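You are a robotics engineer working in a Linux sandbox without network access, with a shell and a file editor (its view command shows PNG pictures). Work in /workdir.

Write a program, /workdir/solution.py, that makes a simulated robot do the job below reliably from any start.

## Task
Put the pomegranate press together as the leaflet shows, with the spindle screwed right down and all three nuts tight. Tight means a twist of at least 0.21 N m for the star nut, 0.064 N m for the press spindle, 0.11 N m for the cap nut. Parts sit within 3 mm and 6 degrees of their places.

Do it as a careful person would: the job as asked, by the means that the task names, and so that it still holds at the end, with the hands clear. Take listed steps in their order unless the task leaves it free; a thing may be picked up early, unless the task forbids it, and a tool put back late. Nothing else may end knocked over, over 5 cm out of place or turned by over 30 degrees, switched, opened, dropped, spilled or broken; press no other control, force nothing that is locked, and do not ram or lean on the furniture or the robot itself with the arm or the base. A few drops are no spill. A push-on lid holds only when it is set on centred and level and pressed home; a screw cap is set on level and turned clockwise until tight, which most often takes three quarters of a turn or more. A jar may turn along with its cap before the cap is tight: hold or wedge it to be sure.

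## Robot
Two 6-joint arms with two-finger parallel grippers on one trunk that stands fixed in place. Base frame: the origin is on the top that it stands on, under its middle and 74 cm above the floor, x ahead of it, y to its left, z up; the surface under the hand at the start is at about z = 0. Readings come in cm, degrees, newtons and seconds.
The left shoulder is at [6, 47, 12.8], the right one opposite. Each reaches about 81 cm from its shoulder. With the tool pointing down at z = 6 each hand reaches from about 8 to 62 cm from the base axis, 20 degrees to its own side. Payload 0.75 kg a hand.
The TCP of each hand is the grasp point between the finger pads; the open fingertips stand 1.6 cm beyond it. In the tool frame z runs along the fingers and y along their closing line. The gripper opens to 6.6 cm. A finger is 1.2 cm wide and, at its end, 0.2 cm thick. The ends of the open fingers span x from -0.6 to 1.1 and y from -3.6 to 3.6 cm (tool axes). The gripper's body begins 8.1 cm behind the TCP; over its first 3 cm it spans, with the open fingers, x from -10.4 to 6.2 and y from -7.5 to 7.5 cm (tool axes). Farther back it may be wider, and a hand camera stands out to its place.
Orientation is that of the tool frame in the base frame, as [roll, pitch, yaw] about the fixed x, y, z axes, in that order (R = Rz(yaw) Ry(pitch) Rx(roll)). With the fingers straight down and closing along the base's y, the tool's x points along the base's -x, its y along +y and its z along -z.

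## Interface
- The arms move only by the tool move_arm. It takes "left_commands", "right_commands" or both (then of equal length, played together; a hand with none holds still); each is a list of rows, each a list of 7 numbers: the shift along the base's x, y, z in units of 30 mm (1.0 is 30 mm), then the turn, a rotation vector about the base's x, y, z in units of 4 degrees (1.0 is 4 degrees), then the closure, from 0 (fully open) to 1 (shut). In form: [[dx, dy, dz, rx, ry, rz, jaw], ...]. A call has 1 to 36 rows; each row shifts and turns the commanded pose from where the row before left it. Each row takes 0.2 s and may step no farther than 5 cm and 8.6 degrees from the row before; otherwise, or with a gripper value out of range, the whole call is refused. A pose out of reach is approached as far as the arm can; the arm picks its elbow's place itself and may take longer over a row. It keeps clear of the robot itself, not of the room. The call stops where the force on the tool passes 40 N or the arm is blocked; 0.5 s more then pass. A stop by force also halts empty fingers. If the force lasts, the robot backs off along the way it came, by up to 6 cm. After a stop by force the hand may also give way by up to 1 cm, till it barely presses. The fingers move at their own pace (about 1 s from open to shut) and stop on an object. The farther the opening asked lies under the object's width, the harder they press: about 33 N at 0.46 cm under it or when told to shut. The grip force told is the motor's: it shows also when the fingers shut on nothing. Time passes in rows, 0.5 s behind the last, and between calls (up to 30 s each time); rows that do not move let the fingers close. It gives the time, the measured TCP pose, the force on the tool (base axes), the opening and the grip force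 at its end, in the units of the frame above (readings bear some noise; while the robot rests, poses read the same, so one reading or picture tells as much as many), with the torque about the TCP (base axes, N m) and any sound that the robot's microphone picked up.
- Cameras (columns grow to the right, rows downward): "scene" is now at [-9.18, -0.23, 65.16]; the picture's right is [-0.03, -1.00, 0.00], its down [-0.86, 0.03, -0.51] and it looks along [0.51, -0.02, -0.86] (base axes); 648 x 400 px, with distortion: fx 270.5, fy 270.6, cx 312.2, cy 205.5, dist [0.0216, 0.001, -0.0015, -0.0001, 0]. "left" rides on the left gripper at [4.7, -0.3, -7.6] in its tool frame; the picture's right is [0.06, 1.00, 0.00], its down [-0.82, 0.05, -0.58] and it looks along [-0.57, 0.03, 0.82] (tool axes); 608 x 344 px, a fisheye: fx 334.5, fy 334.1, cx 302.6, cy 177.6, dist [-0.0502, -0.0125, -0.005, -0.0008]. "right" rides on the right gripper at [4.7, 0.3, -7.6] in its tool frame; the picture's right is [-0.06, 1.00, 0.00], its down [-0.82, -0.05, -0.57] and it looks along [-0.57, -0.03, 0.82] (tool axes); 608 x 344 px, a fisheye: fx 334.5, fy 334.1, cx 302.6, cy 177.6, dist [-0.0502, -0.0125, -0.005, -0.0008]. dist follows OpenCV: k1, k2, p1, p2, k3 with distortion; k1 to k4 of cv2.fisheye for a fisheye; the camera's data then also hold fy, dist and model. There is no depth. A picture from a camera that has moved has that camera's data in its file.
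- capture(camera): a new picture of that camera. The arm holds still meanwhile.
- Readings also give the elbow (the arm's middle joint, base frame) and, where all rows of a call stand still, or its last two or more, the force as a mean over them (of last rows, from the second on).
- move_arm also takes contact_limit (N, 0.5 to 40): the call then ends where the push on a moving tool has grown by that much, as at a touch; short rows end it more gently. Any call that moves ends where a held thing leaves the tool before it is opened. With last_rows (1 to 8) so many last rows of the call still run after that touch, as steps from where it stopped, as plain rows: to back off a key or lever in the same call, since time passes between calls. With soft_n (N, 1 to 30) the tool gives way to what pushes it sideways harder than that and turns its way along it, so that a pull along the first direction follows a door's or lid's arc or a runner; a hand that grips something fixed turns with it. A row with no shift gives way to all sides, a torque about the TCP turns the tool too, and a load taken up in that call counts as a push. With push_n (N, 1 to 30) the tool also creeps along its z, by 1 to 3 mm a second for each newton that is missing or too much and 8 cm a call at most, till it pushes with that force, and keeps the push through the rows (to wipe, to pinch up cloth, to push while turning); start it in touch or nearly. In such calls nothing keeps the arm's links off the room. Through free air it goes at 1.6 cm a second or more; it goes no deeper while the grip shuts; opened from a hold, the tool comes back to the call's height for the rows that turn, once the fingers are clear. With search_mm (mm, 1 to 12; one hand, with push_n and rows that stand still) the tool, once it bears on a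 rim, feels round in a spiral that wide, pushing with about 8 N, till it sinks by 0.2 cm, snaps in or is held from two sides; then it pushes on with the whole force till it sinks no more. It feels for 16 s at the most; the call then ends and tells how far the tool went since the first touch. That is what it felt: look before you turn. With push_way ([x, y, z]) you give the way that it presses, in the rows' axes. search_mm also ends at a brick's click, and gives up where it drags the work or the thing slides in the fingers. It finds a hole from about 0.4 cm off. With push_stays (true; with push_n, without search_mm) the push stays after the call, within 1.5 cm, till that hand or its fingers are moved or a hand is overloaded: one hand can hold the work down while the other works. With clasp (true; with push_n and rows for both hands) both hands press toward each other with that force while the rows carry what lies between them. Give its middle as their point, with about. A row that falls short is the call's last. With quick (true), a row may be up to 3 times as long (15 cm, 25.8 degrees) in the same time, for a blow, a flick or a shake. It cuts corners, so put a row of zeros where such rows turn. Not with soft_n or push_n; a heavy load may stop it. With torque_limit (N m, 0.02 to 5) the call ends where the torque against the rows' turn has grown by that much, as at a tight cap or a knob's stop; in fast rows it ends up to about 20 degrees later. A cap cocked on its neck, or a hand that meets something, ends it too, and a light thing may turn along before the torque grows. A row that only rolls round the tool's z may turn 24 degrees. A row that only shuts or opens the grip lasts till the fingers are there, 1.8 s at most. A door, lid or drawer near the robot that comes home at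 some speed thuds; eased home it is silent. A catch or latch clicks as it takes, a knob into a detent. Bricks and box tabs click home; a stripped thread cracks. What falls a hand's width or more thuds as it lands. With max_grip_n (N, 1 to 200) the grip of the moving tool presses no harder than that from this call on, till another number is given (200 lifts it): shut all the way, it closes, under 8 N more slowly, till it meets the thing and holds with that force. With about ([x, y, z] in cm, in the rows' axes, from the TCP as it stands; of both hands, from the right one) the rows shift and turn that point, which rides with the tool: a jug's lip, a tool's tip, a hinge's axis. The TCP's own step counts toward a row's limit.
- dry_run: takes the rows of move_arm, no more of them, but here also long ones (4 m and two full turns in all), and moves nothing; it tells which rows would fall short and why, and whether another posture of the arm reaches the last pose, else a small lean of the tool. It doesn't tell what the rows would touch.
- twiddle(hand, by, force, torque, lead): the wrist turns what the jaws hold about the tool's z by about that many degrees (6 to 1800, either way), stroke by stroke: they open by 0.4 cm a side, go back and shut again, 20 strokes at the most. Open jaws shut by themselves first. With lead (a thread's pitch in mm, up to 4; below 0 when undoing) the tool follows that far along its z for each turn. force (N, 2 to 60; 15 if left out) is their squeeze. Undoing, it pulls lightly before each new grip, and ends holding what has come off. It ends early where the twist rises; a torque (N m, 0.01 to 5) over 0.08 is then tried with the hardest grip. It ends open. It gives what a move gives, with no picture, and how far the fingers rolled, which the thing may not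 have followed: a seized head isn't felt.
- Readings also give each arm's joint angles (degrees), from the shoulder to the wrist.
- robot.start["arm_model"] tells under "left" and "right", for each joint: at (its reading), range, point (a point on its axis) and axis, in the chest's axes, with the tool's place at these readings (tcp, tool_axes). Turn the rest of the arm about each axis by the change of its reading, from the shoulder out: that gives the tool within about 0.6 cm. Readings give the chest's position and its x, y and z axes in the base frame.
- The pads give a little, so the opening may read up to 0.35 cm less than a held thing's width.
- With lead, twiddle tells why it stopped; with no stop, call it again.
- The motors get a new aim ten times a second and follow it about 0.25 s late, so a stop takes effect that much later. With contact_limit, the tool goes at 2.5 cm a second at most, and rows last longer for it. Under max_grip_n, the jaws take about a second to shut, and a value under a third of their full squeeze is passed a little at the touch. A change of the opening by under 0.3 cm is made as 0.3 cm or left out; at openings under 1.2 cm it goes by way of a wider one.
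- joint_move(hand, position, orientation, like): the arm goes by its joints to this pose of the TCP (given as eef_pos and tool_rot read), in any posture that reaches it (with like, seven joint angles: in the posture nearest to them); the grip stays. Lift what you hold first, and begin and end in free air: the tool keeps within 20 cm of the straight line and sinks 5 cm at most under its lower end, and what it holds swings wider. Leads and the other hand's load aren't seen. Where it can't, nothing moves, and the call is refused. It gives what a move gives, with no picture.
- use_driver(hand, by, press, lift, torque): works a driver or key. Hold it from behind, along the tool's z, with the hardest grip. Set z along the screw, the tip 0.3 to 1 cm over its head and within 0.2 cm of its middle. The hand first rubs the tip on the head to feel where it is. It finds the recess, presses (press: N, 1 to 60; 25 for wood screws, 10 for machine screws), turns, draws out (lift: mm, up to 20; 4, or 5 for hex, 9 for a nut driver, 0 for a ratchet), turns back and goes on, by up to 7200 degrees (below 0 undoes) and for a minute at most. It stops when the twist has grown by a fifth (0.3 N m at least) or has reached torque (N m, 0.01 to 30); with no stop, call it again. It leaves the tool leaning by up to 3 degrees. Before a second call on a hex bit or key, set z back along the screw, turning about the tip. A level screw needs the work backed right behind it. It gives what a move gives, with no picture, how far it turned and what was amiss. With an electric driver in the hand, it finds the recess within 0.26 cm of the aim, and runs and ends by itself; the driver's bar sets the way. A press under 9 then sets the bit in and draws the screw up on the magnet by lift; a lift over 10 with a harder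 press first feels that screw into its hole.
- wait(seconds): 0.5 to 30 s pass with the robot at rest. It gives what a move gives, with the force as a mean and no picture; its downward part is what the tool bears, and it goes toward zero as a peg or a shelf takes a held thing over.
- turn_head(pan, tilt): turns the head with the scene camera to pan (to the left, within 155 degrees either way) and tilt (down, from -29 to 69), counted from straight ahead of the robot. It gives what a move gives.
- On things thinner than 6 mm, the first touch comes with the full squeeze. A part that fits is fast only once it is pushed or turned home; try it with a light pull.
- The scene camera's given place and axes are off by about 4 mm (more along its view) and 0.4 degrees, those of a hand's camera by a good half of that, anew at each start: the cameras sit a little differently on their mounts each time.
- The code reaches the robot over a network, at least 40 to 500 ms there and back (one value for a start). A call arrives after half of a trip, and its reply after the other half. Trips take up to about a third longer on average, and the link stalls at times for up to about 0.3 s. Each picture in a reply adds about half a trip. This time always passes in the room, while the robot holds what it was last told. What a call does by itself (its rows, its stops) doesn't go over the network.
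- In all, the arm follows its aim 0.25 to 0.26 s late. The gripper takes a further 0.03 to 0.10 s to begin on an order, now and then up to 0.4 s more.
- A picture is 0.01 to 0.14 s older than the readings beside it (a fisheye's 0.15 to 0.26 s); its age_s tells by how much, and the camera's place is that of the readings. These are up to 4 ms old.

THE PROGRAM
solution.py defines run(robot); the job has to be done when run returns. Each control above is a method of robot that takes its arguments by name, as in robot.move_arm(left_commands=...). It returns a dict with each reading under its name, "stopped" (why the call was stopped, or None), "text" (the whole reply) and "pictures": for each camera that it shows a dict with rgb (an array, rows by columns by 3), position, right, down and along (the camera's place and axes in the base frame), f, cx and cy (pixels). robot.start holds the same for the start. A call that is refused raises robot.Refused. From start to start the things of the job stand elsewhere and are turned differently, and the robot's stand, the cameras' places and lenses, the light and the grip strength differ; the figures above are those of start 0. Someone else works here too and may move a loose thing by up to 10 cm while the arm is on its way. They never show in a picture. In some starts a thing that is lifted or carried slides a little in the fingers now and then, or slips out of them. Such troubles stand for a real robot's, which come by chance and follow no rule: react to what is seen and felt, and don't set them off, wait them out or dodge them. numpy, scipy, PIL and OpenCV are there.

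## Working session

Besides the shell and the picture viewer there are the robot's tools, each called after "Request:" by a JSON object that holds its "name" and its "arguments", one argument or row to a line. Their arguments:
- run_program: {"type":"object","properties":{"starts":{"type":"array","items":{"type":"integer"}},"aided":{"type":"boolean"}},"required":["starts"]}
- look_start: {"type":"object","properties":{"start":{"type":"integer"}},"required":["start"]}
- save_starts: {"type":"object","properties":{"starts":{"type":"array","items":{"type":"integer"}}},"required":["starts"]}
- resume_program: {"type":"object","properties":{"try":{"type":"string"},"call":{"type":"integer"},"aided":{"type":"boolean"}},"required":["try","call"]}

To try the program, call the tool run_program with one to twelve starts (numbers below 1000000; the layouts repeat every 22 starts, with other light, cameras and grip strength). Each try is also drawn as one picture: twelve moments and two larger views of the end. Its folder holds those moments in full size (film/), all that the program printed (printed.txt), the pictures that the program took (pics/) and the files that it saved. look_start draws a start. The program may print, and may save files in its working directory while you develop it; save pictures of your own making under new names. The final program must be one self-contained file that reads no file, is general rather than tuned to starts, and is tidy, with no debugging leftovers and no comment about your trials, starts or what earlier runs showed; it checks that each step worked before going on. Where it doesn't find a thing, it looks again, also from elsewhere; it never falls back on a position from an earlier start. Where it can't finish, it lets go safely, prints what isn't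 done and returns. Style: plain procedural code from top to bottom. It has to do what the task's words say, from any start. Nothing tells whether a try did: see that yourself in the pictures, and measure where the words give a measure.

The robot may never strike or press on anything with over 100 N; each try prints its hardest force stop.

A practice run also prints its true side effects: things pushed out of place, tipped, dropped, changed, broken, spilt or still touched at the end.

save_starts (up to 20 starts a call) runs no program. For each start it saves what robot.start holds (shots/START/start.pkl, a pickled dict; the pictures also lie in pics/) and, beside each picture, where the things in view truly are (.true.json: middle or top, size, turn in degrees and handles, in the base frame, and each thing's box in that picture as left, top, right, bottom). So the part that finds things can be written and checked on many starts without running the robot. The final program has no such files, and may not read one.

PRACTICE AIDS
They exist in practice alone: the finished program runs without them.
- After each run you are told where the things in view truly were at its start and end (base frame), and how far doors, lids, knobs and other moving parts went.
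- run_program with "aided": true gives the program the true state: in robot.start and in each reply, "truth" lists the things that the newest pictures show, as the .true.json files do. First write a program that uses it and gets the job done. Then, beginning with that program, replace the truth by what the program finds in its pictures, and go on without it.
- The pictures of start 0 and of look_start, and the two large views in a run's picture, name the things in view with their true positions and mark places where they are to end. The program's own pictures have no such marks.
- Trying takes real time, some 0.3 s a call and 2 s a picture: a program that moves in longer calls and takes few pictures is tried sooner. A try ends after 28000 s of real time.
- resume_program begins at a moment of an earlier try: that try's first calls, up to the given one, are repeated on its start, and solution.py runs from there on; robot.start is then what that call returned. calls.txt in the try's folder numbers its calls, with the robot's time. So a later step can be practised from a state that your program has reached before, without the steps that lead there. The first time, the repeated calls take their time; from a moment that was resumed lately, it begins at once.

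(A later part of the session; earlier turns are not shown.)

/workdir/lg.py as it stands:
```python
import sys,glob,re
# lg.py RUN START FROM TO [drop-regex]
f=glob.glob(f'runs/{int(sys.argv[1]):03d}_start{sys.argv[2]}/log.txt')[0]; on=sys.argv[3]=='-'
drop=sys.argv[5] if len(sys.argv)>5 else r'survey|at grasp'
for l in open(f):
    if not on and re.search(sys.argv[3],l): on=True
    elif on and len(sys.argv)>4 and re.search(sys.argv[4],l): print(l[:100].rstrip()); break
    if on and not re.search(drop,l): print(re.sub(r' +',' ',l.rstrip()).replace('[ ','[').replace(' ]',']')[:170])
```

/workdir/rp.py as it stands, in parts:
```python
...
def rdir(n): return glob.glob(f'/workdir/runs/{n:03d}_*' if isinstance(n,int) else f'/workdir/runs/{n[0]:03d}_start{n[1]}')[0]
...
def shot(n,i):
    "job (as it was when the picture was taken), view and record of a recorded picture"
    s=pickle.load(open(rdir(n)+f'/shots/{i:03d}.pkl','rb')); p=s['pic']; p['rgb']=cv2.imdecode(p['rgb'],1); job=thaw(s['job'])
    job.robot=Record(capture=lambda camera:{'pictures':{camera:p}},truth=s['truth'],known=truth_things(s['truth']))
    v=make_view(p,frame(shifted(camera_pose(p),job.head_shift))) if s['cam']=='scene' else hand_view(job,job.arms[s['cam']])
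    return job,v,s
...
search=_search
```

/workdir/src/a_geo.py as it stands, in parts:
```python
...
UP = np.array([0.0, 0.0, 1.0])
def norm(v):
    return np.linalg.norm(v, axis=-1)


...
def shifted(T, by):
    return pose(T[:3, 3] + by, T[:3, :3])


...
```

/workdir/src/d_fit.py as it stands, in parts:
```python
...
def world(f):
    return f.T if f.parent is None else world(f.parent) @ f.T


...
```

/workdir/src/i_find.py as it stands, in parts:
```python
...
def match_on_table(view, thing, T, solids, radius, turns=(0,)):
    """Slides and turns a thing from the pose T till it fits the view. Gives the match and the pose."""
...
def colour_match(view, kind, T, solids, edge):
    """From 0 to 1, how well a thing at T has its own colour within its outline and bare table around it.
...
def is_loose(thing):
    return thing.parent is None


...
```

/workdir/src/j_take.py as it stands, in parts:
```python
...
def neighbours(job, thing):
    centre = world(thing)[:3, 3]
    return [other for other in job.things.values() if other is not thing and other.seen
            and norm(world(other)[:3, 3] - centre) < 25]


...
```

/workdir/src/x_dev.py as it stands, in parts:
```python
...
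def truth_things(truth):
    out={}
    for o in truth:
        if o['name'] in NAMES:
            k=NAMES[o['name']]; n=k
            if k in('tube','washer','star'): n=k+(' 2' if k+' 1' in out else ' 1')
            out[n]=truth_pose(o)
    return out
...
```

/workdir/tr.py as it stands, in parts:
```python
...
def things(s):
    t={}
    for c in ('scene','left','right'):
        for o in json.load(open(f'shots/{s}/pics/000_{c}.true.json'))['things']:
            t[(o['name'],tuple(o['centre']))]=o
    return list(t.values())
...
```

```bash
cd /workdir && cat src/i_find.py
```

```text
from h_look import *
from scipy.ndimage import binary_fill_holes, maximum_filter
# ---------------------------------------------------------------- finding things on the table

CELL = 0.3
TABLE = np.stack(np.meshgrid(np.arange(-4, 74, CELL), np.arange(-75, 52, CELL), [0.0], indexing="ij"), -1)[:, :, 0]


def look(colour, level, turns=(0,), rest=np.eye(4), least=0.19, sure=0.19, perch=0.0):
    """colour: (low, high) of brightness, redness and yellowness against the table's; level: the height of the outline;
    rest: how it lies; least: the score that counts as a find; sure: the match that bears it out from close by;
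    perch: the height of things that it may lie on."""
    return Record(low=np.array(colour[0]), high=np.array(colour[1]), level=level, turns=turns, rest=rest, least=least,
                  sure=sure, perch=perch)


RED = (-1.6, 0.3, -0.5), (0.3, 1.4, -0.1)
STEEL = (-1.2, -0.25, -0.35), (0.7, -0.08, -0.12)
PALE = (-0.5, -0.25, -0.35), (0.7, -0.06, -0.08)
SHINY = (-1.2, -0.25, -0.4), (1.0, -0.05, -0.08)
WHITE = (0.12, -0.25, -0.35), (0.9, -0.08, -0.12)
DARK = (-1.8, -0.25, -0.4), (-0.45, -0.04, -0.08)
BROWN = (-1.3, 0.06, -0.08), (-0.45, 0.25, 0.15)
SHADED = (-1.1, -0.08, -0.12), (-0.4, 0.05, 0.1)
GOLD = (-1.2, -0.05, 0.22), (0.7, 0.4, 2.0)
WOOD = (-0.5, -0.04, -0.06), (0.4, 0.05, 0.12)
ALL_ROUND = range(0, 360, 15)
LYING_SPINDLE = pose((0, 0, 1.3)) @ nod(90) @ pose((0, 0, -5))
LOOKS = {
    "base": look(RED, 1.3, ALL_ROUND),
    "leaflet": look(PALE, 0, (-4, 4), least=0.1),
    "rack": look(BROWN, 0.8, ALL_ROUND),
    "bar": look(RED, 1.3, range(0, 180, 10), sure=0.28),
    "pan": look(STEEL, 0.8, ALL_ROUND),
    "grip": look(RED, 1.0),
    "basket": look(SHADED, 5.5),
    "disc": look(WHITE, 1.0, sure=0.28),
    "plunger": look(DARK, 0.45),
    "catcher": look(STEEL, 2.0, sure=0.23),
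    "cup": look(PALE, 4.0, sure=0.23),
    "star": look(DARK, 1.2, sure=0.23),
    "cap": look(GOLD, 0.9, sure=0.23),
    "spindle": look(SHINY, 1.3, rest=LYING_SPINDLE, least=0.12),
    "washer": look(GOLD, 0.2, sure=0.23, perch=1.5),
    "tube": look(SHINY, 0.8, range(0, 180, 15), pose((0, 0, 0.8)) @ nod(90) @ pose((0, 0, -4.55))),
}
LARGE = ("base", "leaflet", "rack", "bar", "pan")
LOW = 2.0
TIPS_TO = {"cup": 90, "catcher": 56, "basket": 90, "plunger": 110, "star": 42, "cap": 90}
ANY_TURN = {"star": (-20, 0, 20), "grip": range(-40, 41, 10), "spindle": (-30, 0, 30)}


def tints(view):
    """Brightness, redness and yellowness of each pixel, as logarithms and against those of the wooden table."""
    if not hasattr(view, "tints"):
        r, g, b = np.moveaxis(np.log(view.light) / GAMMA, -1, 0)
        raw = np.stack([g, r - g, g - b], -1)
        pixels = pixels_of(view, TABLE[::3, ::3])
        some = sample(raw, pixels[in_picture(view.lens, pixels)])
        wood = some[np.all(np.abs(some - (4.9, 0.23, 0.35)) < (0.7, 0.11, 0.14), axis=1)]
        wood = wood[wood[:, 0] > np.median(wood[:, 0]) - 0.25] if len(wood) else np.array([(4.9, 0.23, 0.35)])
        view.tints = (raw - np.median(wood, 0)).astype(np.float32)
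        for _ in range(2):
            bare = likeness(view, *WOOD)[::4, ::4, None]
            drift = cv2.GaussianBlur(view.tints[::4, ::4] * bare, (0, 0), 6) / (cv2.GaussianBlur(bare, (0, 0), 6)[..., None] + 0.05)
            view.tints -= cv2.resize(drift, tuple(view.lens.size))
    return view.tints


def likeness(view, low, high):
    """From 0 to 1, how well each pixel lies within these tints."""
    beyond = np.maximum(np.maximum(low - tints(view), tints(view) - high), 0) / (0.12, 0.04, 0.05)
    return np.exp(-0.5 * (beyond ** 2).sum(-1)).astype(np.float32)


def shows(view, pixels):
    return in_picture(view.lens, pixels, 0) & (True if view.mask is None else sample(view.mask, pixels) < 0.5)


def from_above(view, image, level):
    """An image of this view as seen from above at one height."""
    pixels = pixels_of(view, TABLE + UP * level)
    return sample(image, pixels) * shows(view, pixels)


def on_floor(view, pixels):
    """The points of the table's plane that these pixels show."""
    camera = world(view.camera)
    rays = pixel_rays(view.lens, pixels) @ camera[:3, :3].T
    return (camera[:3, 3] + rays * camera[2, 3] / np.maximum(-rays[:, 2:], 0.01)).reshape(pixels.shape[:-1] + (3,))


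def table_edge(view):
    """Where the wooden table ends on the right."""
    wood = from_above(view, likeness(view, *WOOD), 0)[(TABLE[:, 0, 0] > 26) & (TABLE[:, 0, 0] < 66)]
    return float(TABLE[0, np.argmax(wood.mean(0) > 0.4), 1])


def wall_foot(view, edge):
    """How far ahead the table and the counter beside it meet the wall."""
    ground = lattice((65, 80), (edge - 14, edge + 20), (0, 0), 0.25).reshape(-1, 61, 3)
    strip = cv2.GaussianBlur(sample(tints(view), pixels_of(view, ground)), (0, 0), 2)
    change = np.abs(np.gradient(strip[..., 1:], axis=1)).sum(-1)
    return float(ground[0, np.argmax(np.minimum(change, 0.025).mean(0)), 0])


def middle_of(shape, T):
    corners = apply(T, shape.corners)
    return (corners.max(0) + corners.min(0)) / 2


def outline_filter(shape, T):
    """Weights that reward a colour within the shape's outline from above and punish it just outside."""
    half = int(norm(apply(T, shape.corners)[:, :2]).max() / CELL) + 6
    x, y = np.mgrid[-half:half + 1, -half:half + 1] * CELL
    eye, back = UP * 900, inv(T)
    rays = (np.stack([x, y, 0 * x], -1).reshape(-1, 3) - eye) @ T[:3, :3]
    inside = binary_fill_holes(first_hit(shape, apply(back, eye), rays).reshape(x.shape) < 9)
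    around = maximum_filter(inside, 9) & ~maximum_filter(inside, 3)
    return (inside / inside.sum() - 0.8 * around / around.sum()).astype(np.float32)


def coloured_places(job, view, kind, hidden):
    """Poses at which the view has a patch with the colour and the outline of this kind of thing, the best first."""
    spec = LOOKS[kind]
    like, open_ = likeness(view, spec.low, spec.high), 1 - hidden.astype(np.float32)
    guessed = cv2.GaussianBlur(like * open_, (0, 0), 2) / (cv2.GaussianBlur(open_, (0, 0), 2) + 0.05)
    image = from_above(view, np.where(hidden, guessed, like), spec.level)
    weights = outline_filter(SHAPES[kind], spec.rest)
    centre, size = ((len(weights) - 1) / 2,) * 2, weights.shape
    scores = np.array([cv2.filter2D(image, -1, cv2.warpAffine(weights, cv2.getRotationMatrix2D(centre, turn, 1), size),
                                    borderType=cv2.BORDER_CONSTANT) for turn in spec.turns])
    on_table = (TABLE[..., 1] > job.edge - 1) & (TABLE[..., 0] < job.wall - 3)
    peaks = np.argwhere((scores == maximum_filter(scores, (3, 11, 11), mode="wrap")) & (scores > 0.15) & on_table)
    peaks = sorted(map(tuple, peaks), key=lambda peak: -scores[peak])[:40]
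    return [flat(*TABLE[i, j], spec.turns[k]) @ spec.rest for k, i, j in peaks]


def match_on_table(view, thing, T, solids, radius, turns=(0,)):
    """Slides and turns a thing from the pose T till it fits the view. Gives the match and the pose."""
    turn = 0 if thing.kind in ROUND and tilt_of(T) < 20 else 10
    leeway = (0.4, 3, 3) if thing.fallen else (0.1, 0.3, 0.3)
    spot = frame(pose(middle_of(thing.shape, T)), (radius, radius, *leeway, turn))
    body = frame(inv(spot.T) @ T, parent=spot, shape=thing.shape)
    body.name = thing.name  #DBG
    return search(view, spot, [body], solids, radius, turns), world(body)


def resting(shape, T, xy, height=0.0):
    """The shape turned like T, with its middle over xy and its lowest point at this height."""
    return shifted(T, np.r_[xy - middle_of(shape, T)[:2], height - apply(T, shape.corners)[:, 2].min()])


def is_level(thing, T):
    return min(tilt_of(T), tilt_of(T @ inv(LOOKS[thing.kind].rest))) < 4


def fallen_poses(view, thing, T, solids, radius):
    """Matches and poses for a part that has fallen, the best first. It may lie on something, lean on it or have tipped."""
    shape, spec, xy = thing.shape, LOOKS[thing.kind], middle_of(thing.shape, T)[:2]
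    turns, below = ANY_TURN.get(thing.kind, spec.turns), heights_round(T, shape, solids)
    found = [match_on_table(view, thing, resting(shape, spec.rest, xy, height), solids, radius, turns)
             for height in {0.0, max(below[below < LOW])}]
    level = spin(yaw_of(best_of(found)[1] @ inv(spec.rest))) @ spec.rest
    poses = [(spin(way) @ nod(tilt) @ spin(-way) @ level, ANY_TURN.get(thing.kind, (0,)))
             for way in range(0, 360, 60) for tilt in (10, 22) if below.any()]
    poses += [(nod(TIPS_TO[thing.kind]), ALL_ROUND)] if thing.kind in TIPS_TO else []
    found += [match_on_table(view, thing, resting(shape, T, xy), solids, radius, turns) for T, turns in poses]
    found.append(match_on_table(view, thing, T, solids, radius))
    return sorted([(match * (1 if is_level(thing, T) else 0.85), T) for match, T in found], key=lambda fit: -fit[0])


def silhouette(view, solids, pixels):
    """How far off the solids are met behind these pixels; inf where none is."""
    camera = world(view.camera)
    rays, depth = pixel_rays(view.lens, pixels) @ camera[:3, :3].T, np.full(len(pixels), np.inf)
    for solid in solids:
        back = inv(world(solid))
        depth = np.minimum(depth, first_hit(solid.shape, apply(back, camera[:3, 3]), rays @ back[:3, :3].T))
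    return depth


def hidden_by(view, solids):
    """The pixels that show these solids."""
    pixels = np.stack(np.meshgrid(*(np.arange(0.5, size, 2) for size in view.lens.size)), -1)
    met = silhouette(view, solids, pixels.reshape(-1, 2)).reshape(pixels.shape[:2]) < np.inf
    return np.kron(met, np.ones((2, 2), bool))


def robot_solids():
    return [frame(pose((x, y, 0)), shape=turned([(r + 1, 0), (r + 1, min(top, 20)), (0, min(top, 20))], []))
            for x, y, r, top in ROBOT_POSTS]


def colour_match(view, kind, T, solids, edge):
    """From 0 to 1, how well a thing at T has its own colour within its outline and bare table around it.

    A standing tube mirrors its surroundings and has no colour of its own."""
    if kind == "tube" and tilt_of(T) < 20:
        return 0.9
    corners = pixels_of(view, apply(T, SHAPES[kind].corners))
    low, high = corners.min(0), corners.max(0)
    step = max(0.7, np.sqrt(np.prod(high - low)) / 40)
    grid = np.stack(np.meshgrid(*(np.arange(a - 7 * step, b + 7 * step, step) for a, b in zip(low, high))), -1)
    own, others = (silhouette(view, bodies, grid.reshape(-1, 2)).reshape(grid.shape[:2])
                   for bodies in ([frame(T, shape=SHAPES[kind])], solids))
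    inside, shown = binary_fill_holes(own < np.inf), shows(view, grid)
    around = maximum_filter(inside, 13) & ~maximum_filter(inside, 5) & shown & (others == np.inf)
    around &= on_floor(view, grid)[..., 1] > edge + 1
    seen = inside & shown & (others >= own)
    coloured = sample(likeness(view, LOOKS[kind].low, LOOKS[kind].high), grid)[seen].sum() / max(seen.sum(), 0.5 * inside.sum(), 1)
    bare = (sample(likeness(view, *WOOD), grid)[around].sum() + 8) / (around.sum() + 10)
    return float(coloured * bare)


def is_loose(thing):
    return thing.parent is None


def height_under(T, shape, others):
    """The height of the other things at the middle of a shape at T."""
    x, y, _ = middle_of(shape, T)
    return max([top for other in others for px, py, radius, top in posts_of(other) if np.hypot(x - px, y - py) < radius] + [0])


def heights_round(T, shape, others):
    """The heights of the table and of the other things within a shape's span round its place."""
    middle = middle_of(shape, T)
    span = norm(apply(T, shape.corners)[:, :2] - middle[:2]).max() + 1
    posts = np.array([(*middle[:2], 0, 0)] + [post for other in others for post in posts_of(other)])
    return posts[norm(posts[:, :2] - middle[:2]) - posts[:, 2] < span, 3]


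def round_axis(radius, heights, angles=(0,)):
    """Places along an axis, across it and toward the eye."""
    return [(z, radius * np.sin(angle), radius * np.cos(angle)) for z in heights for angle in angles]


FLUTES = round_axis(1.3, np.linspace(-0.75, 0.7, 4), np.linspace(-0.75, 0.75, 6))
BESIDE_FLUTES = round_axis(1.3, (-1.35, 1.35), (-0.75, -0.55, 0.55, 0.75)) + round_axis(1.75, (-0.6, 0.5), (-1.57, 1.57))
SHAFT = round_axis(0.5, np.linspace(-4.65, -1.25, 9), (-0.4, 0.4))
BESIDE_SHAFT = round_axis(0.95, np.linspace(-4.5, -1.7, 4), (-1.57, 1.57)) + round_axis(0, (-5.5, -5.7, -5.9))
HEAD, BEYOND_HEAD = round_axis(0.25, (1.4, 1.9, 2.5, 2.9)), round_axis(0.3, (3.7, 4.1, 4.5))


def grain(view):
    """Each pixel's squared slopes in brightness (xx, xy, yy), and how much it looks like bright steel."""
    if not hasattr(view, "grain"):
        gx, gy = (cv2.Sobel(np.log(view.rgb.mean(-1) + 20), -1, dx, 1 - dx) / 8 for dx in (1, 0))
        view.grain = np.dstack([cv2.GaussianBlur(np.dstack([gx * gx, gx * gy, gy * gy]), (0, 0), 1.3), likeness(view, *SHINY)])
    return view.grain


def spindle_scores(view, places):
    """How well the view shows a lying spindle with its collar at each x, y, z and heading.

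    It mirrors the table, so its outline is faint; but its collar is fluted, and its thread ribbed and grey."""
    axis = np.c_[np.cos(np.radians(places[:, 3])), np.sin(np.radians(places[:, 3])), np.zeros(len(places))]
    across = unit(np.cross(axis, world(view.camera)[:3, 3] - places[:, :3]))

    def shown(probes, fluted=False):
        points = places[:, None, :3] + np.array(probes) @ np.stack([axis, across, np.cross(across, axis)], 1)
        pixels = pixels_of(view, points)
        dx, dy = np.moveaxis(unit(pixels_of(view, points + 0.05 * axis[:, None]) - pixels), -1, 0)
        xx, xy, yy, grey = np.moveaxis(sample(grain(view), pixels), -1, 0)
        along = np.maximum(xx * dx ** 2 + 2 * xy * dx * dy + yy * dy ** 2, 0)
        along, athwart = np.sqrt(along), np.sqrt(np.maximum(xx + yy - along, 0))
        stripes = np.maximum(athwart - along if fluted else along - athwart / 2, 0) ** 2
        stripes, seen = stripes / (stripes + 0.0009), shows(view, pixels)
        return ((stripes if fluted else 0.6 * stripes + 0.4 * grey) * seen).sum(1) / np.maximum(seen.sum(1), 0.7 * len(probes))

    collar = shown(FLUTES, True) - 0.8 * shown(BESIDE_FLUTES, True)
    ends = shown(SHAFT) - 0.8 * shown(BESIDE_SHAFT) + 0.4 * (shown(HEAD) - shown(BEYOND_HEAD))
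    return np.sqrt(np.maximum(collar, 0) * np.maximum(ends, 0))


def spot_spindle(job, view, spots):
    """The best score and pose for a spindle that lies with its collar near one of these spots, maybe on the rack."""
    rack = job.things["rack"]
    places = np.c_[spots, np.zeros(len(spots))][:, None] + np.outer(ALL_ROUND, (0, 0, 0, 1))
    near = np.array(list(itertools.product((-1, 0, 1), (-1, 0, 1), (0,), range(-32, 33, 16))))
    for step, keep in ((0.25, 12), (0.12, 4), (0.06, 1), (0, 1)):
        places = places.reshape(-1, 4)
        on_rack = np.all(np.abs(apply(inv(rack.T), places[:, :3])[:, :2] + (0.5, 0)) < (12.4, 3.4), axis=1) & rack.seen
        places[:, 2] = 1.3 + 0.78 * on_rack
        scores = np.concatenate([spindle_scores(view, some) for some in np.array_split(places, len(places) // 8000 + 1)])
        places = places[np.argsort(-scores)[:keep], None] + near * step
    x, y, z, heading = places[0, 0]
    return float(scores.max()), flat(x, y, z - 1.3, heading) @ LYING_SPINDLE


def lying_spindle(job, view, thing, solids):
    """Looks for the lying spindle wherever the table right under the camera is in plain view."""
    spots, eye = TABLE[::2, ::2].reshape(-1, 3), world(view.camera)[:3, 3]
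    keep = (spots[:, 1] > job.edge) & (norm(spots - eye) < min(38, 1.35 * eye[2]))
    for x, y, radius, *_ in ROBOT_POSTS + [(*place[:2], 1.5) for place in thing.not_at]:
        keep &= norm(spots[:, :2] - (x, y)) > radius + 1
    pixels = pixels_of(view, spots[keep, None] + np.c_[circle(1.6, 6), np.full(6, 1.7)])
    plain = shows(view, pixels) & (sample(hidden_by(view, solids + robot_solids()).astype(np.float32), pixels) < 0.5)
    return spot_spindle(job, view, spots[keep][plain.all(1)]) if plain.all(1).any() else (0.0, thing.T)


def sightings(job, view, thing, solids, hidden):
    """Where the view may show the thing, as (score, pose), the likeliest first."""
    spec, rack, found, poses = LOOKS[thing.kind], job.things["rack"], [], []
    if thing.fallen:
        hidden = hidden_by(view, [other for other in solids if other is not rack and other is not thing.holder])
    if thing.kind == "spindle":
        score, T = lying_spindle(job, view, thing, [other for other in solids if other is not rack])
        found += [(score / 3, T)] * (score > 0.42)
    else:
        poses = [(T, height_under(T, thing.shape, solids)) for T in coloured_places(job, view, thing.kind, hidden)]
        poses = [raised(T, height) for T, height in poses if height <= (LOW if thing.fallen else spec.perch)][:7]
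    racked = [rack.T @ pose(place) for place in RACK_PLACES.get(thing.kind, []) if rack.seen]
    poses += [T for T in racked if not height_under(T, thing.shape, [other for other in solids if other is not rack])]
    turns = (-5, 5) if len(spec.turns) > 1 else ANY_TURN.get(thing.kind, (0,))
    for rank, T in enumerate(poses):
        if thing.fallen and rank < 3:
            match, T = fallen_poses(view, thing, T, solids, 1.5)[0]
        else:
            match, T = match_on_table(view, thing, T, solids, 9 if thing.kind == "leaflet" else 1.2, turns)
        if not any(norm((middle_of(thing.shape, T) - place)[:2]) < 1.2 for place in thing.not_at):
            home = rack if thing.kind in RACK_PLACES else job.things["base"]
            far = norm(T[:3, 3] - home.T[:3, 3]) / 65 * (home.seen and thing.kind not in LARGE)
            found.append((match * colour_match(view, thing.kind, T, solids, job.edge) / (1 + 2 * far ** 4), T))
    return sorted(found, key=lambda sighting: -sighting[0])


def stock_rack(job):
    """Puts the tubes and washers that have not left the rack on their places there."""
    rack = job.things["rack"]
    for kind in ("tube", "washer"):
        for number, place in enumerate(RACK_PLACES[kind], 1):
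            thing = job.things[f"{kind} {number}"]
            if thing.racked:
                thing.T, thing.seen = rack.T @ pose(place), rack.seen


def note_place(thing, T):
    """Takes over where a thing is seen, unless it still lies where it was measured from close by."""
    if not (thing.seen and thing.measured and norm((T - thing.T)[:2, 3]) < 2.5):
        thing.T, thing.seen, thing.measured = T, True, False


def assign(job, view, things):
    """Gives each of these things the sighting that suits all of them best, if there is one."""
    solids = [other for other in job.things.values() if other.seen and not any(other is thing for thing in things)]
    hidden = hidden_by(view, solids)
    places, options = [], {}
    for row, thing in enumerate(things):
        spec = LOOKS[thing.kind]
        for score, T in sightings(job, view, thing, solids, hidden)[::-1]:
            ray = unit(np.r_[middle_of(thing.shape, T)[:2], spec.level] - world(view.camera)[:3, 3])
            column = next((k for k, place in enumerate(places) if norm(place - ray) < 0.028), len(places))
            places[column:column + 1] = [ray]
            if score > spec.least:
                options[row, column] = score * (1.5 if thing.seen and norm((T - thing.T)[:2, 3]) < 2 else 1), T
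    job.scores = {things[r].name: round(s, 2) for (r, c), (s, _) in sorted(options.items(), key=lambda o: o[1][0])}  #DBG
    worth = np.zeros((len(things), len(places) + len(things)))
    for key, (score, _) in options.items():
        worth[key] = score
    for key in zip(*linear_sum_assignment(-worth)):
        if key in options:
            note_place(things[key[0]], options[key][1])


def map_clutter(job, view):
    """Posts over all that is neither bare table nor a known thing, as high as the head's view allows it to be."""
    known = [thing for thing in job.things.values() if thing.seen] + robot_solids()
    strange = (likeness(view, *WOOD) < 0.1) & ~maximum_filter(binary_fill_holes(hidden_by(view, known)), 9)
    strange = cv2.morphologyEx(strange.astype(np.float32), cv2.MORPH_OPEN, np.ones((3, 3)))
    ground = lattice((0, 70), (job.edge + 3, 58), (0, 0), 1.5)
    filled = np.array([sample(strange, pixels_of(view, ground + UP * z)) > 0.4 for z in range(27)])
    heights = np.cumprod(filled, axis=0).sum(0)
    job.clutter = [(x, y, 1.1, top if top > 24 else min(top + 1, 9)) for (x, y, _), top in zip(ground, heights) if top]
    job.clutter += [(x, job.edge - 17, 6, 14) for x in range(14, 75, 6)]


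def head_view(job, pan=0):
    command(job, "turn_head", pan=pan, tilt=56)
    picture = job.robot.capture(camera="scene")["pictures"]["scene"]
    return make_view(picture, frame(shifted(camera_pose(picture), job.head_shift)))


def follow_base(job, view, radius, turns):
    """Finds the base, with the parts on it, near its last place. Gives the match."""
    base = job.things["base"]
    base.prior, base.sigma = base.T, np.array([radius, radius, 0.1, 0.3, 0.3, 10])
    match = search(view, base, with_parts(job, base), [], radius, turns)
    base.T, base.sigma = flat(*base.T[:2, 3], 0, yaw_of(base.T)), np.zeros(6)
    return match


def survey(job, view):
    """Finds what is on the table in a picture of the head's camera."""
    solids, job.edge = [], table_edge(view)
    job.wall = wall_foot(view, job.edge) - 1
    for kind in LARGE:
        thing = job.things[kind]
        if kind == "base" and thing.seen:
            follow_base(job, view, 11, range(-24, 25, 6))
        elif is_loose(thing) and not (kind == "leaflet" and thing.seen):
            for score, T in sightings(job, view, thing, solids, hidden_by(view, solids))[:1]:
                if score > LOOKS[kind].least:
                    note_place(thing, T)
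        if is_loose(thing) and thing.seen:
            solids += with_parts(job, thing)
    stock_rack(job)
    assign(job, view, [thing for thing in job.things.values()
                       if is_loose(thing) and not thing.racked and thing.kind not in LARGE + ("spindle",)])
    map_clutter(job, view)


def lose_sight(thing):
    thing.not_at.append(middle_of(thing.shape, thing.T))
    thing.seen, thing.racked = False, thing.racked and len(thing.not_at) < 2
    return Trouble(f"the {thing.name} is not where it was seen")


def is_lying_spindle(thing):
    return thing.kind == "spindle" and thing.seen and tilt_of(thing.T) > 45


def measure_spindle(job, arm, thing):
    """Looks straight down on the lying spindle, and on the rack if that is beside it. Faint finds count if they agree."""
    rack, middle = job.things["rack"], middle_of(thing.shape, thing.T)
    finds = [(0.5, thing.T)] * thing.measured
    for distance in (16, 20, 14):
        bring_camera(job, arm, middle, distance, tool_pose(middle, bearing(middle - SHOULDER[arm.side]), -30))
        view = hand_view(job, arm)
        if rack.seen and norm(middle - rack.T[:3, 3]) < 14:
            match, T = match_on_table(view, rack, rack.T, [], 1.5, (-2, 2))
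            print('  rack', round(match, 2), as_six(inv(rack.T) @ T))  #DBG
            rack.T = flat(*T[:2, 3], 0, yaw_of(T)) if match > 0.3 else rack.T
            stock_rack(job)
        score, T = spot_spindle(job, view, middle + lattice((-4, 4), (-4, 4), (0, 0), 0.5))
        print('  spindle', round(score, 2), middle_of(thing.shape, T), round(bearing(T[:3, 2])))  #DBG
        support = [other for other, U in finds if norm(as_six(inv(T) @ U) / np.repeat((0.7, 12), 3)) < 1]
        if score > 0.53 or score + max(support, default=0) > 0.79:
            thing.T, thing.measured = T, True
            return
        finds.append((score, T))
    raise lose_sight(thing)


def looking_arm(job, point):
    """The arm for a look at this point, with its fingers and the other arm out of the way."""
    arm, other = (job.arms[side] for side in ("left", "right")[::1 if point[1] > 12 else -1])
    park(job, other)
    set_gap(job, arm, FULL_GAP)
    return arm


def sweep(job, things, count):
    """Looks for things with the hands' cameras, first round the places where they are likeliest."""
    spots = [*lattice((6, 60), (job.edge + 8, 8), (0, 0), 14), *lattice((20, 60), (20, 34), (0, 0), 14)]
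    spots += [thing.T[:3, 3] * (1, 1, 0) for thing in things if not thing.seen and thing.T[0, 3] < job.wall]
    for _ in range(count):
        lost = [thing for thing in things if not thing.seen]
        if not lost or not spots:
            break
        likeliest = lost[0].T[:3, 3] if lost[0].T[0, 3] < job.wall else job.things["rack"].T[:3, 3] + (3, 8, 0)
        spot = spots.pop(int(np.argmin(norm(np.array(spots) - likeliest))))
        try:
            arm = looking_arm(job, spot)
            bring_camera(job, arm, spot, 27, tool_pose(spot, bearing(spot - SHOULDER[arm.side]), -15))
            assign(job, hand_view(job, arm), lost)
            print('  sweep', [thing.name for thing in lost], job.scores)  #DBG
            for thing in filter(is_lying_spindle, lost):
                measure_spindle(job, arm, thing)
        except Trouble:
            continue
```

```bash
cd /workdir && cat rp.py && python lg.py 038 236 '== washer 1' '== washer 2' | cut -c1-200 | head -80; sed -n 1,168p src/e_parts.py | grep -n -i -E "rack|washer"
```

```text
import sys,pickle,glob
exec(open('/workdir/build.py').read().split("if __name__")[0])
exec(body(False)); exec(open('/workdir/src/x_tail.py').read())
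def rdir(n): return glob.glob(f'/workdir/runs/{n:03d}_*' if isinstance(n,int) else f'/workdir/runs/{n[0]:03d}_start{n[1]}')[0]
def load(n): return pickle.load(open(rdir(n)+'/data.pkl','rb'))
def state(n,name): return thaw(open(rdir(n)+f'/state_{name}.pkl','rb').read())
def shot(n,i):
    "job (as it was when the picture was taken), view and record of a recorded picture"
    s=pickle.load(open(rdir(n)+f'/shots/{i:03d}.pkl','rb')); p=s['pic']; p['rgb']=cv2.imdecode(p['rgb'],1); job=thaw(s['job'])
    job.robot=Record(capture=lambda camera:{'pictures':{camera:p}},truth=s['truth'],known=truth_things(s['truth']))
    v=make_view(p,frame(shifted(camera_pose(p),job.head_shift))) if s['cam']=='scene' else hand_view(job,job.arms[s['cam']])
    return job,v,s
from mt import mont
def over(view,bodies,solids=(),sc=1.5,crop=False,tag=''):
    im=cv2.resize((255*(view.rgb[:,:,::-1]/255.)**.75).astype(np.uint8),None,fx=sc,fy=sc,interpolation=cv2.INTER_CUBIC); P=[]
    for b in bodies:
        e=visible_edges(view,b,list(bodies)+list(solids))
        if not len(e.index): continue
        find_edges(e,2); w=edge_errors(e,1.0)[2]; P.append((e.pixels+.5)*sc-.5)
        for p,ww in zip(P[-1],w): cv2.circle(im,tuple(np.round(p*16).astype(int)),16,(0,255,0) if ww>.15 else (255,0,255),-1,cv2.LINE_AA,4)
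    if crop and P:
        P=np.vstack(P); a=np.maximum(P.min(0)-25,0).astype(int); b=(P.max(0)+25).astype(int); im=im[a[1]:b[1],a[0]:b[0]]
    im=im[::-1,::-1].copy() if view.lens.fisheye else im
    cv2.putText(im,str(tag),(4,16),0,.6,(0,255,255),1); return im
def dimfit(sights,P,Sg,reaches=(4,3,2,2,1.5)):
    "bodies with .make(P) are rebuilt; frames with sigma are free"
    keys=list(Sg); P0=dict(P); free=[]
    for view,bodies,_ in sights:
        for f in chain(view.camera)+[g for b in bodies for g in chain(b)]:
            if f.sigma.any() and not any(f is g for g in free): free.append(f)
    allb={id(b):b for _,bs,os_ in sights for b in bs+os_ if hasattr(b,'make')}
    sigma=np.r_[np.maximum(np.concatenate([f.sigma for f in free]),1e-5),[Sg[k] for k in keys]]
    for reach in reaches:
      for tol in reach*np.array([.6,.4]):
        made={}
        for b in allb.values():
            if b.make not in made: made[b.make]=[b.make(P)]+[b.make({**P,k:P[k]+.01}) for k in keys]
            b.shape=made[b.make][0]
        H=np.diag(sigma**-2.); pull=H@np.r_[np.concatenate([as_six(inv(f.prior)@f.T) for f in free]),[P[k]-P0[k] for k in keys]]
        for view,bodies,others in sights:
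            for b in bodies:
                e=visible_edges(view,b,bodies+others)
                if not len(e.index): continue
                find_edges(e,reach); placed,err,w,g=edge_errors(e,tol); J=edge_jacobian(e,placed,g,free); K=np.zeros((len(err),len(keys)))
                if hasattr(b,'make'):
                    T=world(b); eye=apply(inv(T),world(view.camera)[:3,3])
                    for j,sh in enumerate(made[b.make][1:]): K[:,j]=(((edges_seen_from(sh,eye)[0][e.index]-e.points)@T[:3,:3].T)*g).sum(1)/.01
                J=np.c_[J,K]; W=J.T*w/tol**2; H+=W@J; pull+=W@err
        st=np.linalg.solve(H,-pull)
        for i,f in enumerate(free): f.T=f.T@from_six(st[6*i:6*i+6])
        for j,k in enumerate(keys): P[k]+=st[6*len(free)+j]
    sd=np.sqrt(np.diag(np.linalg.inv(H)))[6*len(free):]
    print({k:f'{P[k]:.3f}~{s:.3f}' for k,s in zip(keys,sd)})
search=_search
== washer 1 call 486 shot 116 t=1191.0
 grasp 1.99
 look 0.42 0.35 [2.88 0.44 -0.02] 0
 look 0.4 0.4 [-0.04 -0.01 0.01] 0
 look 0.41 0.18 [-0.01 -0. 0.04] 0
 !! 495 move_arm stopped in row 2 (right hand): the held thing left the tool; the commanded pose is now the measured one []
Trouble: the fingers did not close on the washer 2.
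 ? call 496 shot 119 t 1212.4 est [51.86 -37.37 1.61] [([31.9, -4.1, 17.6], 0), ([51.8, -37.5, 1.6], 0)]
 grasp 1.99
 look 0.23 0.75 [-0.63 1.44 -0.04] 0
Trouble: the washer 2 is not where it was seen.
 ? call 504 shot 121 t 1234.8 est [48.72 -37.7 1.59] [([31.9, -4.1, 17.6], 0), ([48.3, -36.2, 0.8], 0)]
 grasp 1.99
 look 0.24 0.75 [-0.59 1.49 -0.04] 0
 look 0.24 0.73 [0.38 0.01 -0.03] 0
 look 0.25 0.7 [0.06 -0.04 -0.05] 0
Trouble: the fingers did not close on the washer 2.
 ? call 516 shot 125 t 1266.0 est [48.55 -36.25 1.47] [([31.9, -4.1, 17.6], 0), ([48.3, -36.2, 0.8], 0)]
 grasp 1.99
 look 0.33 0.8 [-0.62 1.61 -0.07] 0
 look 0.27 0.79 [0.3 0.26 -0.07] 0
 look 0.24 0.74 [-0.06 0.03 -0.07] 0
Trouble: the fingers did not close on the washer 2.
 ? call 534 shot 129 t 1309.0 est [48.32 -35.81 1.38] [([31.9, -4.1, 17.6], 0), ([48.3, -36.2, 0.8], 0)]
 grasp 1.99
 look 0.29 0.79 [-0.63 1.65 -0.05] 0
 look 0.27 0.79 [0.3 0.2 -0.06] 0
 look 0.24 0.75 [-0.05 0.02 -0.08] 0
Trouble: the fingers did not close on the washer 2.
 ? call 550 shot 133 t 1347.7 est [48.32 -35.83 1.39] [([31.9, -4.1, 17.6], 0), ([48.3, -36.2, 0.8], 0)]
 grasp 1.99
 look 0.29 0.79 [-0.67 1.62 -0.05] 0
 look 0.24 0.74 [0.13 0.22 -0.04] 0
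 look 0.21 0.73 [0.2 0.07 -0.03] 0
Trouble: the fingers did not close on the washer 2.
 ? call 571 shot 137 t 1393.8 est [48.37 -35.79 1.46] [([31.9, -4.1, 17.6], 0), ([48.5, -36.1, 0.8], 0)]
 grasp 1.99
 look 0.22 0.73 [-0.6 1.47 -0.03] 0
Trouble: the washer 2 is not where it was seen.
 ? call 579 shot 139 t 1417.7 est [49.22 -37.11 1.59] [([31.9, -4.1, 17.6], 0), ([48.9, -35.6, 0.8], 0)]
 sweep ['washer 2'] {}
 sweep ['washer 2'] {}
 sweep ['washer 2'] {'washer 2': 0.23}
 grasp 0.96
 look 0.31 0.77 [0.46 -0.1 -0.06] 0
 look 0.31 0.59 [-0.01 0.17 -0.07] 0
 look 0.28 0.74 [-0. -0.02 -0.06] 0
 gap 1.39 33.4
 held 0.31 14 [-0.1 -0.01 -0.62 0. -0.05 2.15]
 line up 0.47 [0.55 -0.01 1.92 3.38 179.88 -0.]
 held 0.3 14 [-0.02 0. 0.05 -0.02 -0.03 -0.68]
 est-true (mid) [-0.06 0.08 -0.22] tilt 0.1 1.0 yaw
 down 0.8 0.13 0.77 [0.05 -0.13] [-1.8, -1.7, -1.6]
 held 0.28 40 [-0.02 -0. 0.01 -0.01 -0.32 -0.07]
 threaded 0.28 [-0.72 -0.72] 1.7 | true [6.77 -0.13 18.5] tilt 1 yaw 162 base [33.1 -10.8 -80.]
 down 0.3 0 0.19 [0.06 -0.18] [4.8, 6.2, 2.2]
 held 0.25 40 [0. -0. 0.03 -0.01 -0.25 0.46]
 threaded 0.25 [-1.27 -1.27] 0.7 | true [6.67 -0.11 17.9] tilt 1 yaw 162 base [33.1 -10.8 -80.]
 seated 0.34@0.01 0.31@0.11 0.18@0.84 [-0.07 -0.03] | true [6.77 -0.13 17.6] tilt 0 yaw 162 base [33.1 -10.8 -80.]
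== washer 2 call 620 shot 153 t=1512.6
7:RACK_PLACES = {"tube": [(x, 0, 0.8) for x in PEGS], "washer": [(x, 0, 1.57) for x in RIDGES], "spindle": [(0, 0, 0.8)]}
81:def rack_shape():
146:    "rack": rack_shape(),
160:    "washer": turned([(0.44, 0), (0.8, 0), (0.8, 0.18), (0.44, 0.18)], [(0.8, 0.18, 28), (0.44, 0.18, 18), (0.8, 0, 28)]),
166:ROUND = ("cup", "catcher", "disc", "basket", "plunger", "tube", "washer", "cap")
```

```bash
cd /workdir && sed -n 75,100p src/e_parts.py && cat > q46.py <<'EOF'
from rp import *
import re,os
from multiprocessing import Pool
def work(a):
    run,st=a; out=[]
    d=rdir((run,st))
    for f in sorted(glob.glob(d+'/fits/*.jpg')): pass
    n=len(glob.glob(d+'/shots/*.pkl'))
    L=open(d+'/log.txt').read()
    m0=re.search(r'== bar call \d+ shot (\d+)',L); m1=re.search(r'== washer 2 call \d+ shot (\d+)',L)
    if not(m0 and m1): return out
    prev=None
    for i in range(int(m0[1])+1,int(m1[1])+1):
        job,v,s=shot((run,st),i)
        if s['cam']=='scene': continue
        arm=job.arms[s['cam']]
        if arm.load is not None or arm.gap<6: continue
        ths=[job.things[k] for k in('washer 1','washer 2') if is_loose(job.things[k]) and job.things[k].seen]
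        if not ths: continue
        th=ths[0]; others=neighbours(job,th)
        if norm(world(v.camera)[:3,3]-th.T[:3,3])>18: continue
        eye=world(v.camera)[:3,3]; r=[]
        for h in (th.T[2,3],0,0.78,1.57):
            ray=th.T[:3,3]-eye
            T=shifted(th.T,UP*(h-th.T[2,3]))
            m,T=match_on_table(v,th,T,others,2.8); r.append((m,T[2,3],colour_match(v,'washer',T,others,job.edge)))
        tr=[round(P[2,3],1) for n_,P in truth_things(s['truth']).items() if n_.startswith('washer') and norm(P[:2,3]-th.T[:2,3])<5]
        out.append(f'{run} {st} {i} '+' | '.join(f'{m:.2f}@{z:.2f} c{c:.2f}' for m,z,c in r)+f'  true {tr}')
    return out
if __name__=='__main__':
    A=[(38,s) for s in range(231,243)]+[(37,s) for s in range(219,231)]
    with Pool(6) as p:
        for o in p.map(work,A):
            for l in o: print(l)
EOF
ls runs | grep -E "^037" | head -3; nproc; time python q46.py
```

```text
    for x, radius in ((RODS[0], 0.475), (0, 0.68), (RODS[1], 0.475)):
        add_ring(shape, radius, 1.8, (x, 0), 24)
    shape.posts = [(x, 0, 1.8, 1.8) for x in np.linspace(-6.8, 6.8, 9)]
    return shape


def rack_shape():
    shape = turned([(1.29, 0.8), (1.29, 3), (0.62, 3), (0.62, 0.8)], [(1.29, 3, 32), (0.62, 3, 20), (1.29, 0.8, 24)],
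                   [(1.29, 0.8, 1.29, 3, 5)])
    add_block(shape, (-12.48, 11.48), (-2.99, 2.99), (0, 0.78), (36, 10), foot=True)
    for x in RIDGES:
        add_block(shape, (x - 0.36, x + 0.36), (-2.48, 2.48), (0.78, 1.57), (2, 10))
        shape.posts += [(x, y, 0.4, 1.6) for y in np.linspace(-2.2, 2.2, 7)]
    shape.posts += [(x, 0, 0.5, 3.6) for x in PEGS]
    shape.posts += [(x, y, 1.55, 0.78) for x in np.linspace(-11, 10, 12) for y in (-1.5, 1.5)]
    return shape


def star_shape():
    shape = turned([(0.89, 0), (0.89, 0.7), (1.27, 0.7), (1.27, 1.59), (1.0, 1.72), (0, 1.8)], [(0.89, 0, 20)])
    for z in (0.7, 1.59):
        add_loop(shape, lobed(1.3, 1.6, 6, 48), z)
    for angle in (30, 90, 150):
        add_hull(shape, apply(spin(angle), box((-1.52, 1.52), (-0.2, 0.2), (0.7, 1.57))))
    shape.posts = [(0, 0, 1.6, 1.8)]
    return shape
037_start219
037_start220
037_start221
2
38 231 96 0.44@1.60 c0.80 | 0.00@0.00 c0.00 | 0.29@0.81 c0.61 | 0.44@1.59 c0.80  true [1.6]
38 231 104 0.44@1.61 c0.80 | 0.00@0.00 c0.00 | 0.27@0.80 c0.59 | 0.44@1.60 c0.80  true [1.6]
38 232 101 0.43@1.55 c0.80 | 0.00@0.00 c0.00 | 0.40@0.80 c0.57 | 0.45@1.52 c0.80  true [1.6, 1.6]
38 232 113 0.41@1.55 c0.80 | 0.00@0.00 c0.00 | 0.33@0.79 c0.55 | 0.43@1.53 c0.80  true [1.6]
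38 233 106 0.38@1.59 c0.80 | 0.00@0.00 c0.00 | 0.33@0.80 c0.60 | 0.40@1.54 c0.80  true [1.6, 1.6]
38 233 114 0.32@1.61 c0.80 | 0.00@0.00 c0.00 | 0.19@0.80 c0.60 | 0.33@1.54 c0.80  true [1.6]
38 234 94 0.37@1.55 c0.80 | 0.00@0.00 c0.00 | 0.32@0.80 c0.57 | 0.36@1.56 c0.80  true [1.6, 1.6]
38 234 102 0.33@1.56 c0.88 | 0.00@0.00 c0.00 | 0.24@0.79 c0.61 | 0.33@1.57 c0.88  true [1.6]
38 235 106 0.55@1.52 c0.80 | 0.00@0.00 c0.00 | 0.45@0.80 c0.46 | 0.55@1.53 c0.80  true [1.6, 1.6]
38 235 134 0.41@1.53 c0.80 | 0.00@0.00 c0.00 | 0.29@0.79 c0.58 | 0.41@1.54 c0.80  true [1.6]
38 236 107 0.39@1.56 c0.67 | 0.00@0.00 c0.00 | 0.29@0.78 c0.06 | 0.39@1.56 c0.67  true [1.6, 1.6]
38 236 117 0.41@1.56 c0.34 | 0.00@0.00 c0.00 | 0.38@0.82 c0.30 | 0.41@1.56 c0.34  true [1.6]
38 236 121 0.22@1.55 c0.75 | 0.00@0.00 c0.00 | 0.36@0.78 c0.80 | 0.23@1.53 c0.76  true [0.8]
38 236 123 0.24@1.55 c0.75 | 0.00@0.00 c0.00 | 0.36@0.78 c0.80 | 0.24@1.53 c0.75  true [0.8]
38 236 127 0.32@1.52 c0.80 | 0.00@0.00 c0.00 | 0.45@0.76 c0.80 | 0.33@1.50 c0.80  true [0.8]
38 236 131 0.29@1.54 c0.79 | 0.00@0.00 c0.00 | 0.42@0.75 c0.80 | 0.30@1.51 c0.79  true [0.8]
38 236 135 0.29@1.54 c0.79 | 0.00@0.00 c0.00 | 0.43@0.75 c0.80 | 0.29@1.52 c0.79  true [0.8]
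38 236 139 0.21@1.56 c0.73 | 0.00@0.00 c0.00 | 0.35@0.78 c0.80 | 0.22@1.54 c0.74  true [0.8]
38 236 146 0.31@1.51 c0.77 | 0.00@0.00 c0.00 | 0.53@0.77 c0.78 | 0.31@1.51 c0.77  true [0.8]
38 237 104 0.43@1.60 c0.95 | 0.00@0.00 c0.00 | 0.31@0.81 c0.86 | 0.43@1.56 c0.94  true [1.6]
38 238 99 0.38@1.48 c0.80 | 0.00@0.00 c0.00 | 0.33@0.80 c0.56 | 0.37@1.51 c0.80  true [1.6]
38 238 108 0.37@0.02 c0.77 | 0.37@0.02 c0.77 | 0.29@0.73 c0.71 | 0.18@1.56 c0.63  true [0.0]
38 238 116 0.36@1.47 c0.80 | 0.00@0.00 c0.00 | 0.30@0.80 c0.57 | 0.35@1.51 c0.79  true [1.6]
38 239 106 0.39@1.61 c0.80 | 0.00@0.00 c0.00 | 0.33@0.79 c0.61 | 0.41@1.55 c0.80  true [1.6, 1.6]
38 239 115 0.37@1.61 c0.80 | 0.00@0.00 c0.00 | 0.27@0.79 c0.59 | 0.38@1.54 c0.80  true [1.6]
38 240 117 0.41@1.54 c0.80 | 0.00@0.00 c0.00 | 0.31@0.81 c0.59 | 0.41@1.51 c0.80  true [1.6, 1.6]
38 240 134 0.41@1.55 c0.80 | 0.00@0.00 c0.00 | 0.32@0.80 c0.58 | 0.42@1.50 c0.80  true [1.6]
38 241 111 0.45@1.64 c0.79 | 0.00@0.00 c0.00 | 0.37@0.79 c0.78 | 0.45@1.63 c0.79  true [1.6, 1.6]
38 241 119 0.46@1.64 c0.80 | 0.00@0.00 c0.00 | 0.37@0.80 c0.79 | 0.46@1.63 c0.80  true [1.6]
38 242 99 0.37@1.58 c0.80 | 0.00@0.00 c0.00 | 0.36@0.80 c0.57 | 0.39@1.53 c0.80  true [1.6, 1.6]
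38 242 107 0.33@1.59 c0.80 | 0.00@0.00 c0.00 | 0.29@0.80 c0.57 | 0.35@1.52 c0.80  true [1.6]
37 219 94 0.42@1.58 c0.80 | 0.00@0.00 c0.00 | 0.33@0.81 c0.58 | 0.42@1.58 c0.80  true [1.6]
37 219 104 0.41@1.61 c0.80 | 0.00@0.00 c0.00 | 0.23@0.80 c0.57 | 0.41@1.61 c0.80  true [1.6]
37 220 96 0.39@1.58 c0.80 | 0.00@0.00 c0.00 | 0.37@0.81 c0.62 | 0.41@1.52 c0.80  true [1.6, 1.6]
37 220 104 0.33@1.60 c0.80 | 0.00@0.00 c0.00 | 0.27@0.81 c0.62 | 0.34@1.52 c0.80  true [1.6]
37 221 100 0.49@1.53 c0.80 | 0.00@0.00 c0.00 | 0.48@0.80 c0.45 | 0.49@1.53 c0.80  true [1.6, 1.6]
37 221 108 0.52@1.54 c0.77 | 0.00@0.00 c0.00 | 0.49@0.81 c0.72 | 0.52@1.54 c0.77  true [1.6]
37 222 87 0.44@1.54 c0.80 | 0.00@0.00 c0.00 | 0.31@0.80 c0.59 | 0.44@1.54 c0.80  true [1.6, 1.6]
37 222 95 0.43@1.56 c0.80 | 0.00@0.00 c0.00 | 0.28@0.80 c0.58 | 0.43@1.55 c0.80  true [1.6]
37 223 97 0.42@1.54 c0.80 | 0.00@0.00 c0.00 | 0.35@0.81 c0.58 | 0.41@1.54 c0.80  true [1.6, 1.6]
37 223 105 0.39@1.54 c0.80 | 0.00@0.00 c0.00 | 0.26@0.81 c0.59 | 0.39@1.55 c0.80  true [1.6]
37 224 97 0.42@1.62 c0.80 | 0.00@0.00 c0.00 | 0.33@0.79 c0.53 | 0.42@1.59 c0.80  true [1.6, 1.6]
37 224 105 0.41@1.64 c0.80 | 0.00@0.00 c0.00 | 0.31@0.79 c0.53 | 0.41@1.60 c0.80  true [1.6]
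37 225 128 0.54@1.55 c0.80 | 0.00@0.00 c0.00 | 0.47@0.78 c0.61 | 0.54@1.54 c0.80  true [1.6, 1.6]
37 225 136 0.53@1.53 c0.80 | 0.00@0.00 c0.00 | 0.44@0.79 c0.61 | 0.53@1.53 c0.80  true [1.6]
37 226 98 0.41@1.51 c0.80 | 0.00@0.00 c0.00 | 0.40@0.80 c0.59 | 0.41@1.51 c0.80  true [1.6, 1.6]
37 226 106 0.43@1.50 c0.80 | 0.00@0.00 c0.00 | 0.32@0.81 c0.59 | 0.43@1.50 c0.80  true [1.6]
37 227 99 0.45@1.53 c0.80 | 0.00@0.00 c0.00 | 0.39@0.81 c0.58 | 0.45@1.54 c0.80  true [1.6, 1.6]
37 227 107 0.43@1.54 c0.79 | 0.00@0.00 c0.00 | 0.29@0.81 c0.57 | 0.43@1.55 c0.79  true [1.6]
37 228 101 0.44@1.54 c0.80 | 0.00@0.00 c0.00 | 0.39@0.81 c0.58 | 0.44@1.54 c0.80  true [1.6, 1.6]
37 228 109 0.44@1.54 c0.79 | 0.00@0.00 c0.00 | 0.32@0.80 c0.59 | 0.44@1.54 c0.79  true [1.6]
37 229 82 0.44@1.58 c0.80 | 0.00@0.00 c0.00 | 0.33@0.81 c0.58 | 0.44@1.58 c0.80  true [1.6, 1.6]
37 229 90 0.45@1.60 c0.79 | 0.00@0.00 c0.00 | 0.25@0.81 c0.56 | 0.45@1.60 c0.79  true [1.6]
37 230 96 0.46@1.52 c0.26 | 0.00@0.00 c0.00 | 0.37@0.79 c0.24 | 0.46@1.55 c0.26  true [1.6]
37 230 104 0.46@1.50 c0.22 | 0.00@0.00 c0.00 | 0.39@0.80 c0.18 | 0.45@1.55 c0.22  true [1.6]
37 230 108 0.47@1.52 c0.15 | 0.00@0.00 c0.00 | 0.41@0.79 c0.15 | 0.47@1.54 c0.15  true [1.6]
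real	0m10.188s
user	0m18.574s
sys	0m0.782s
```

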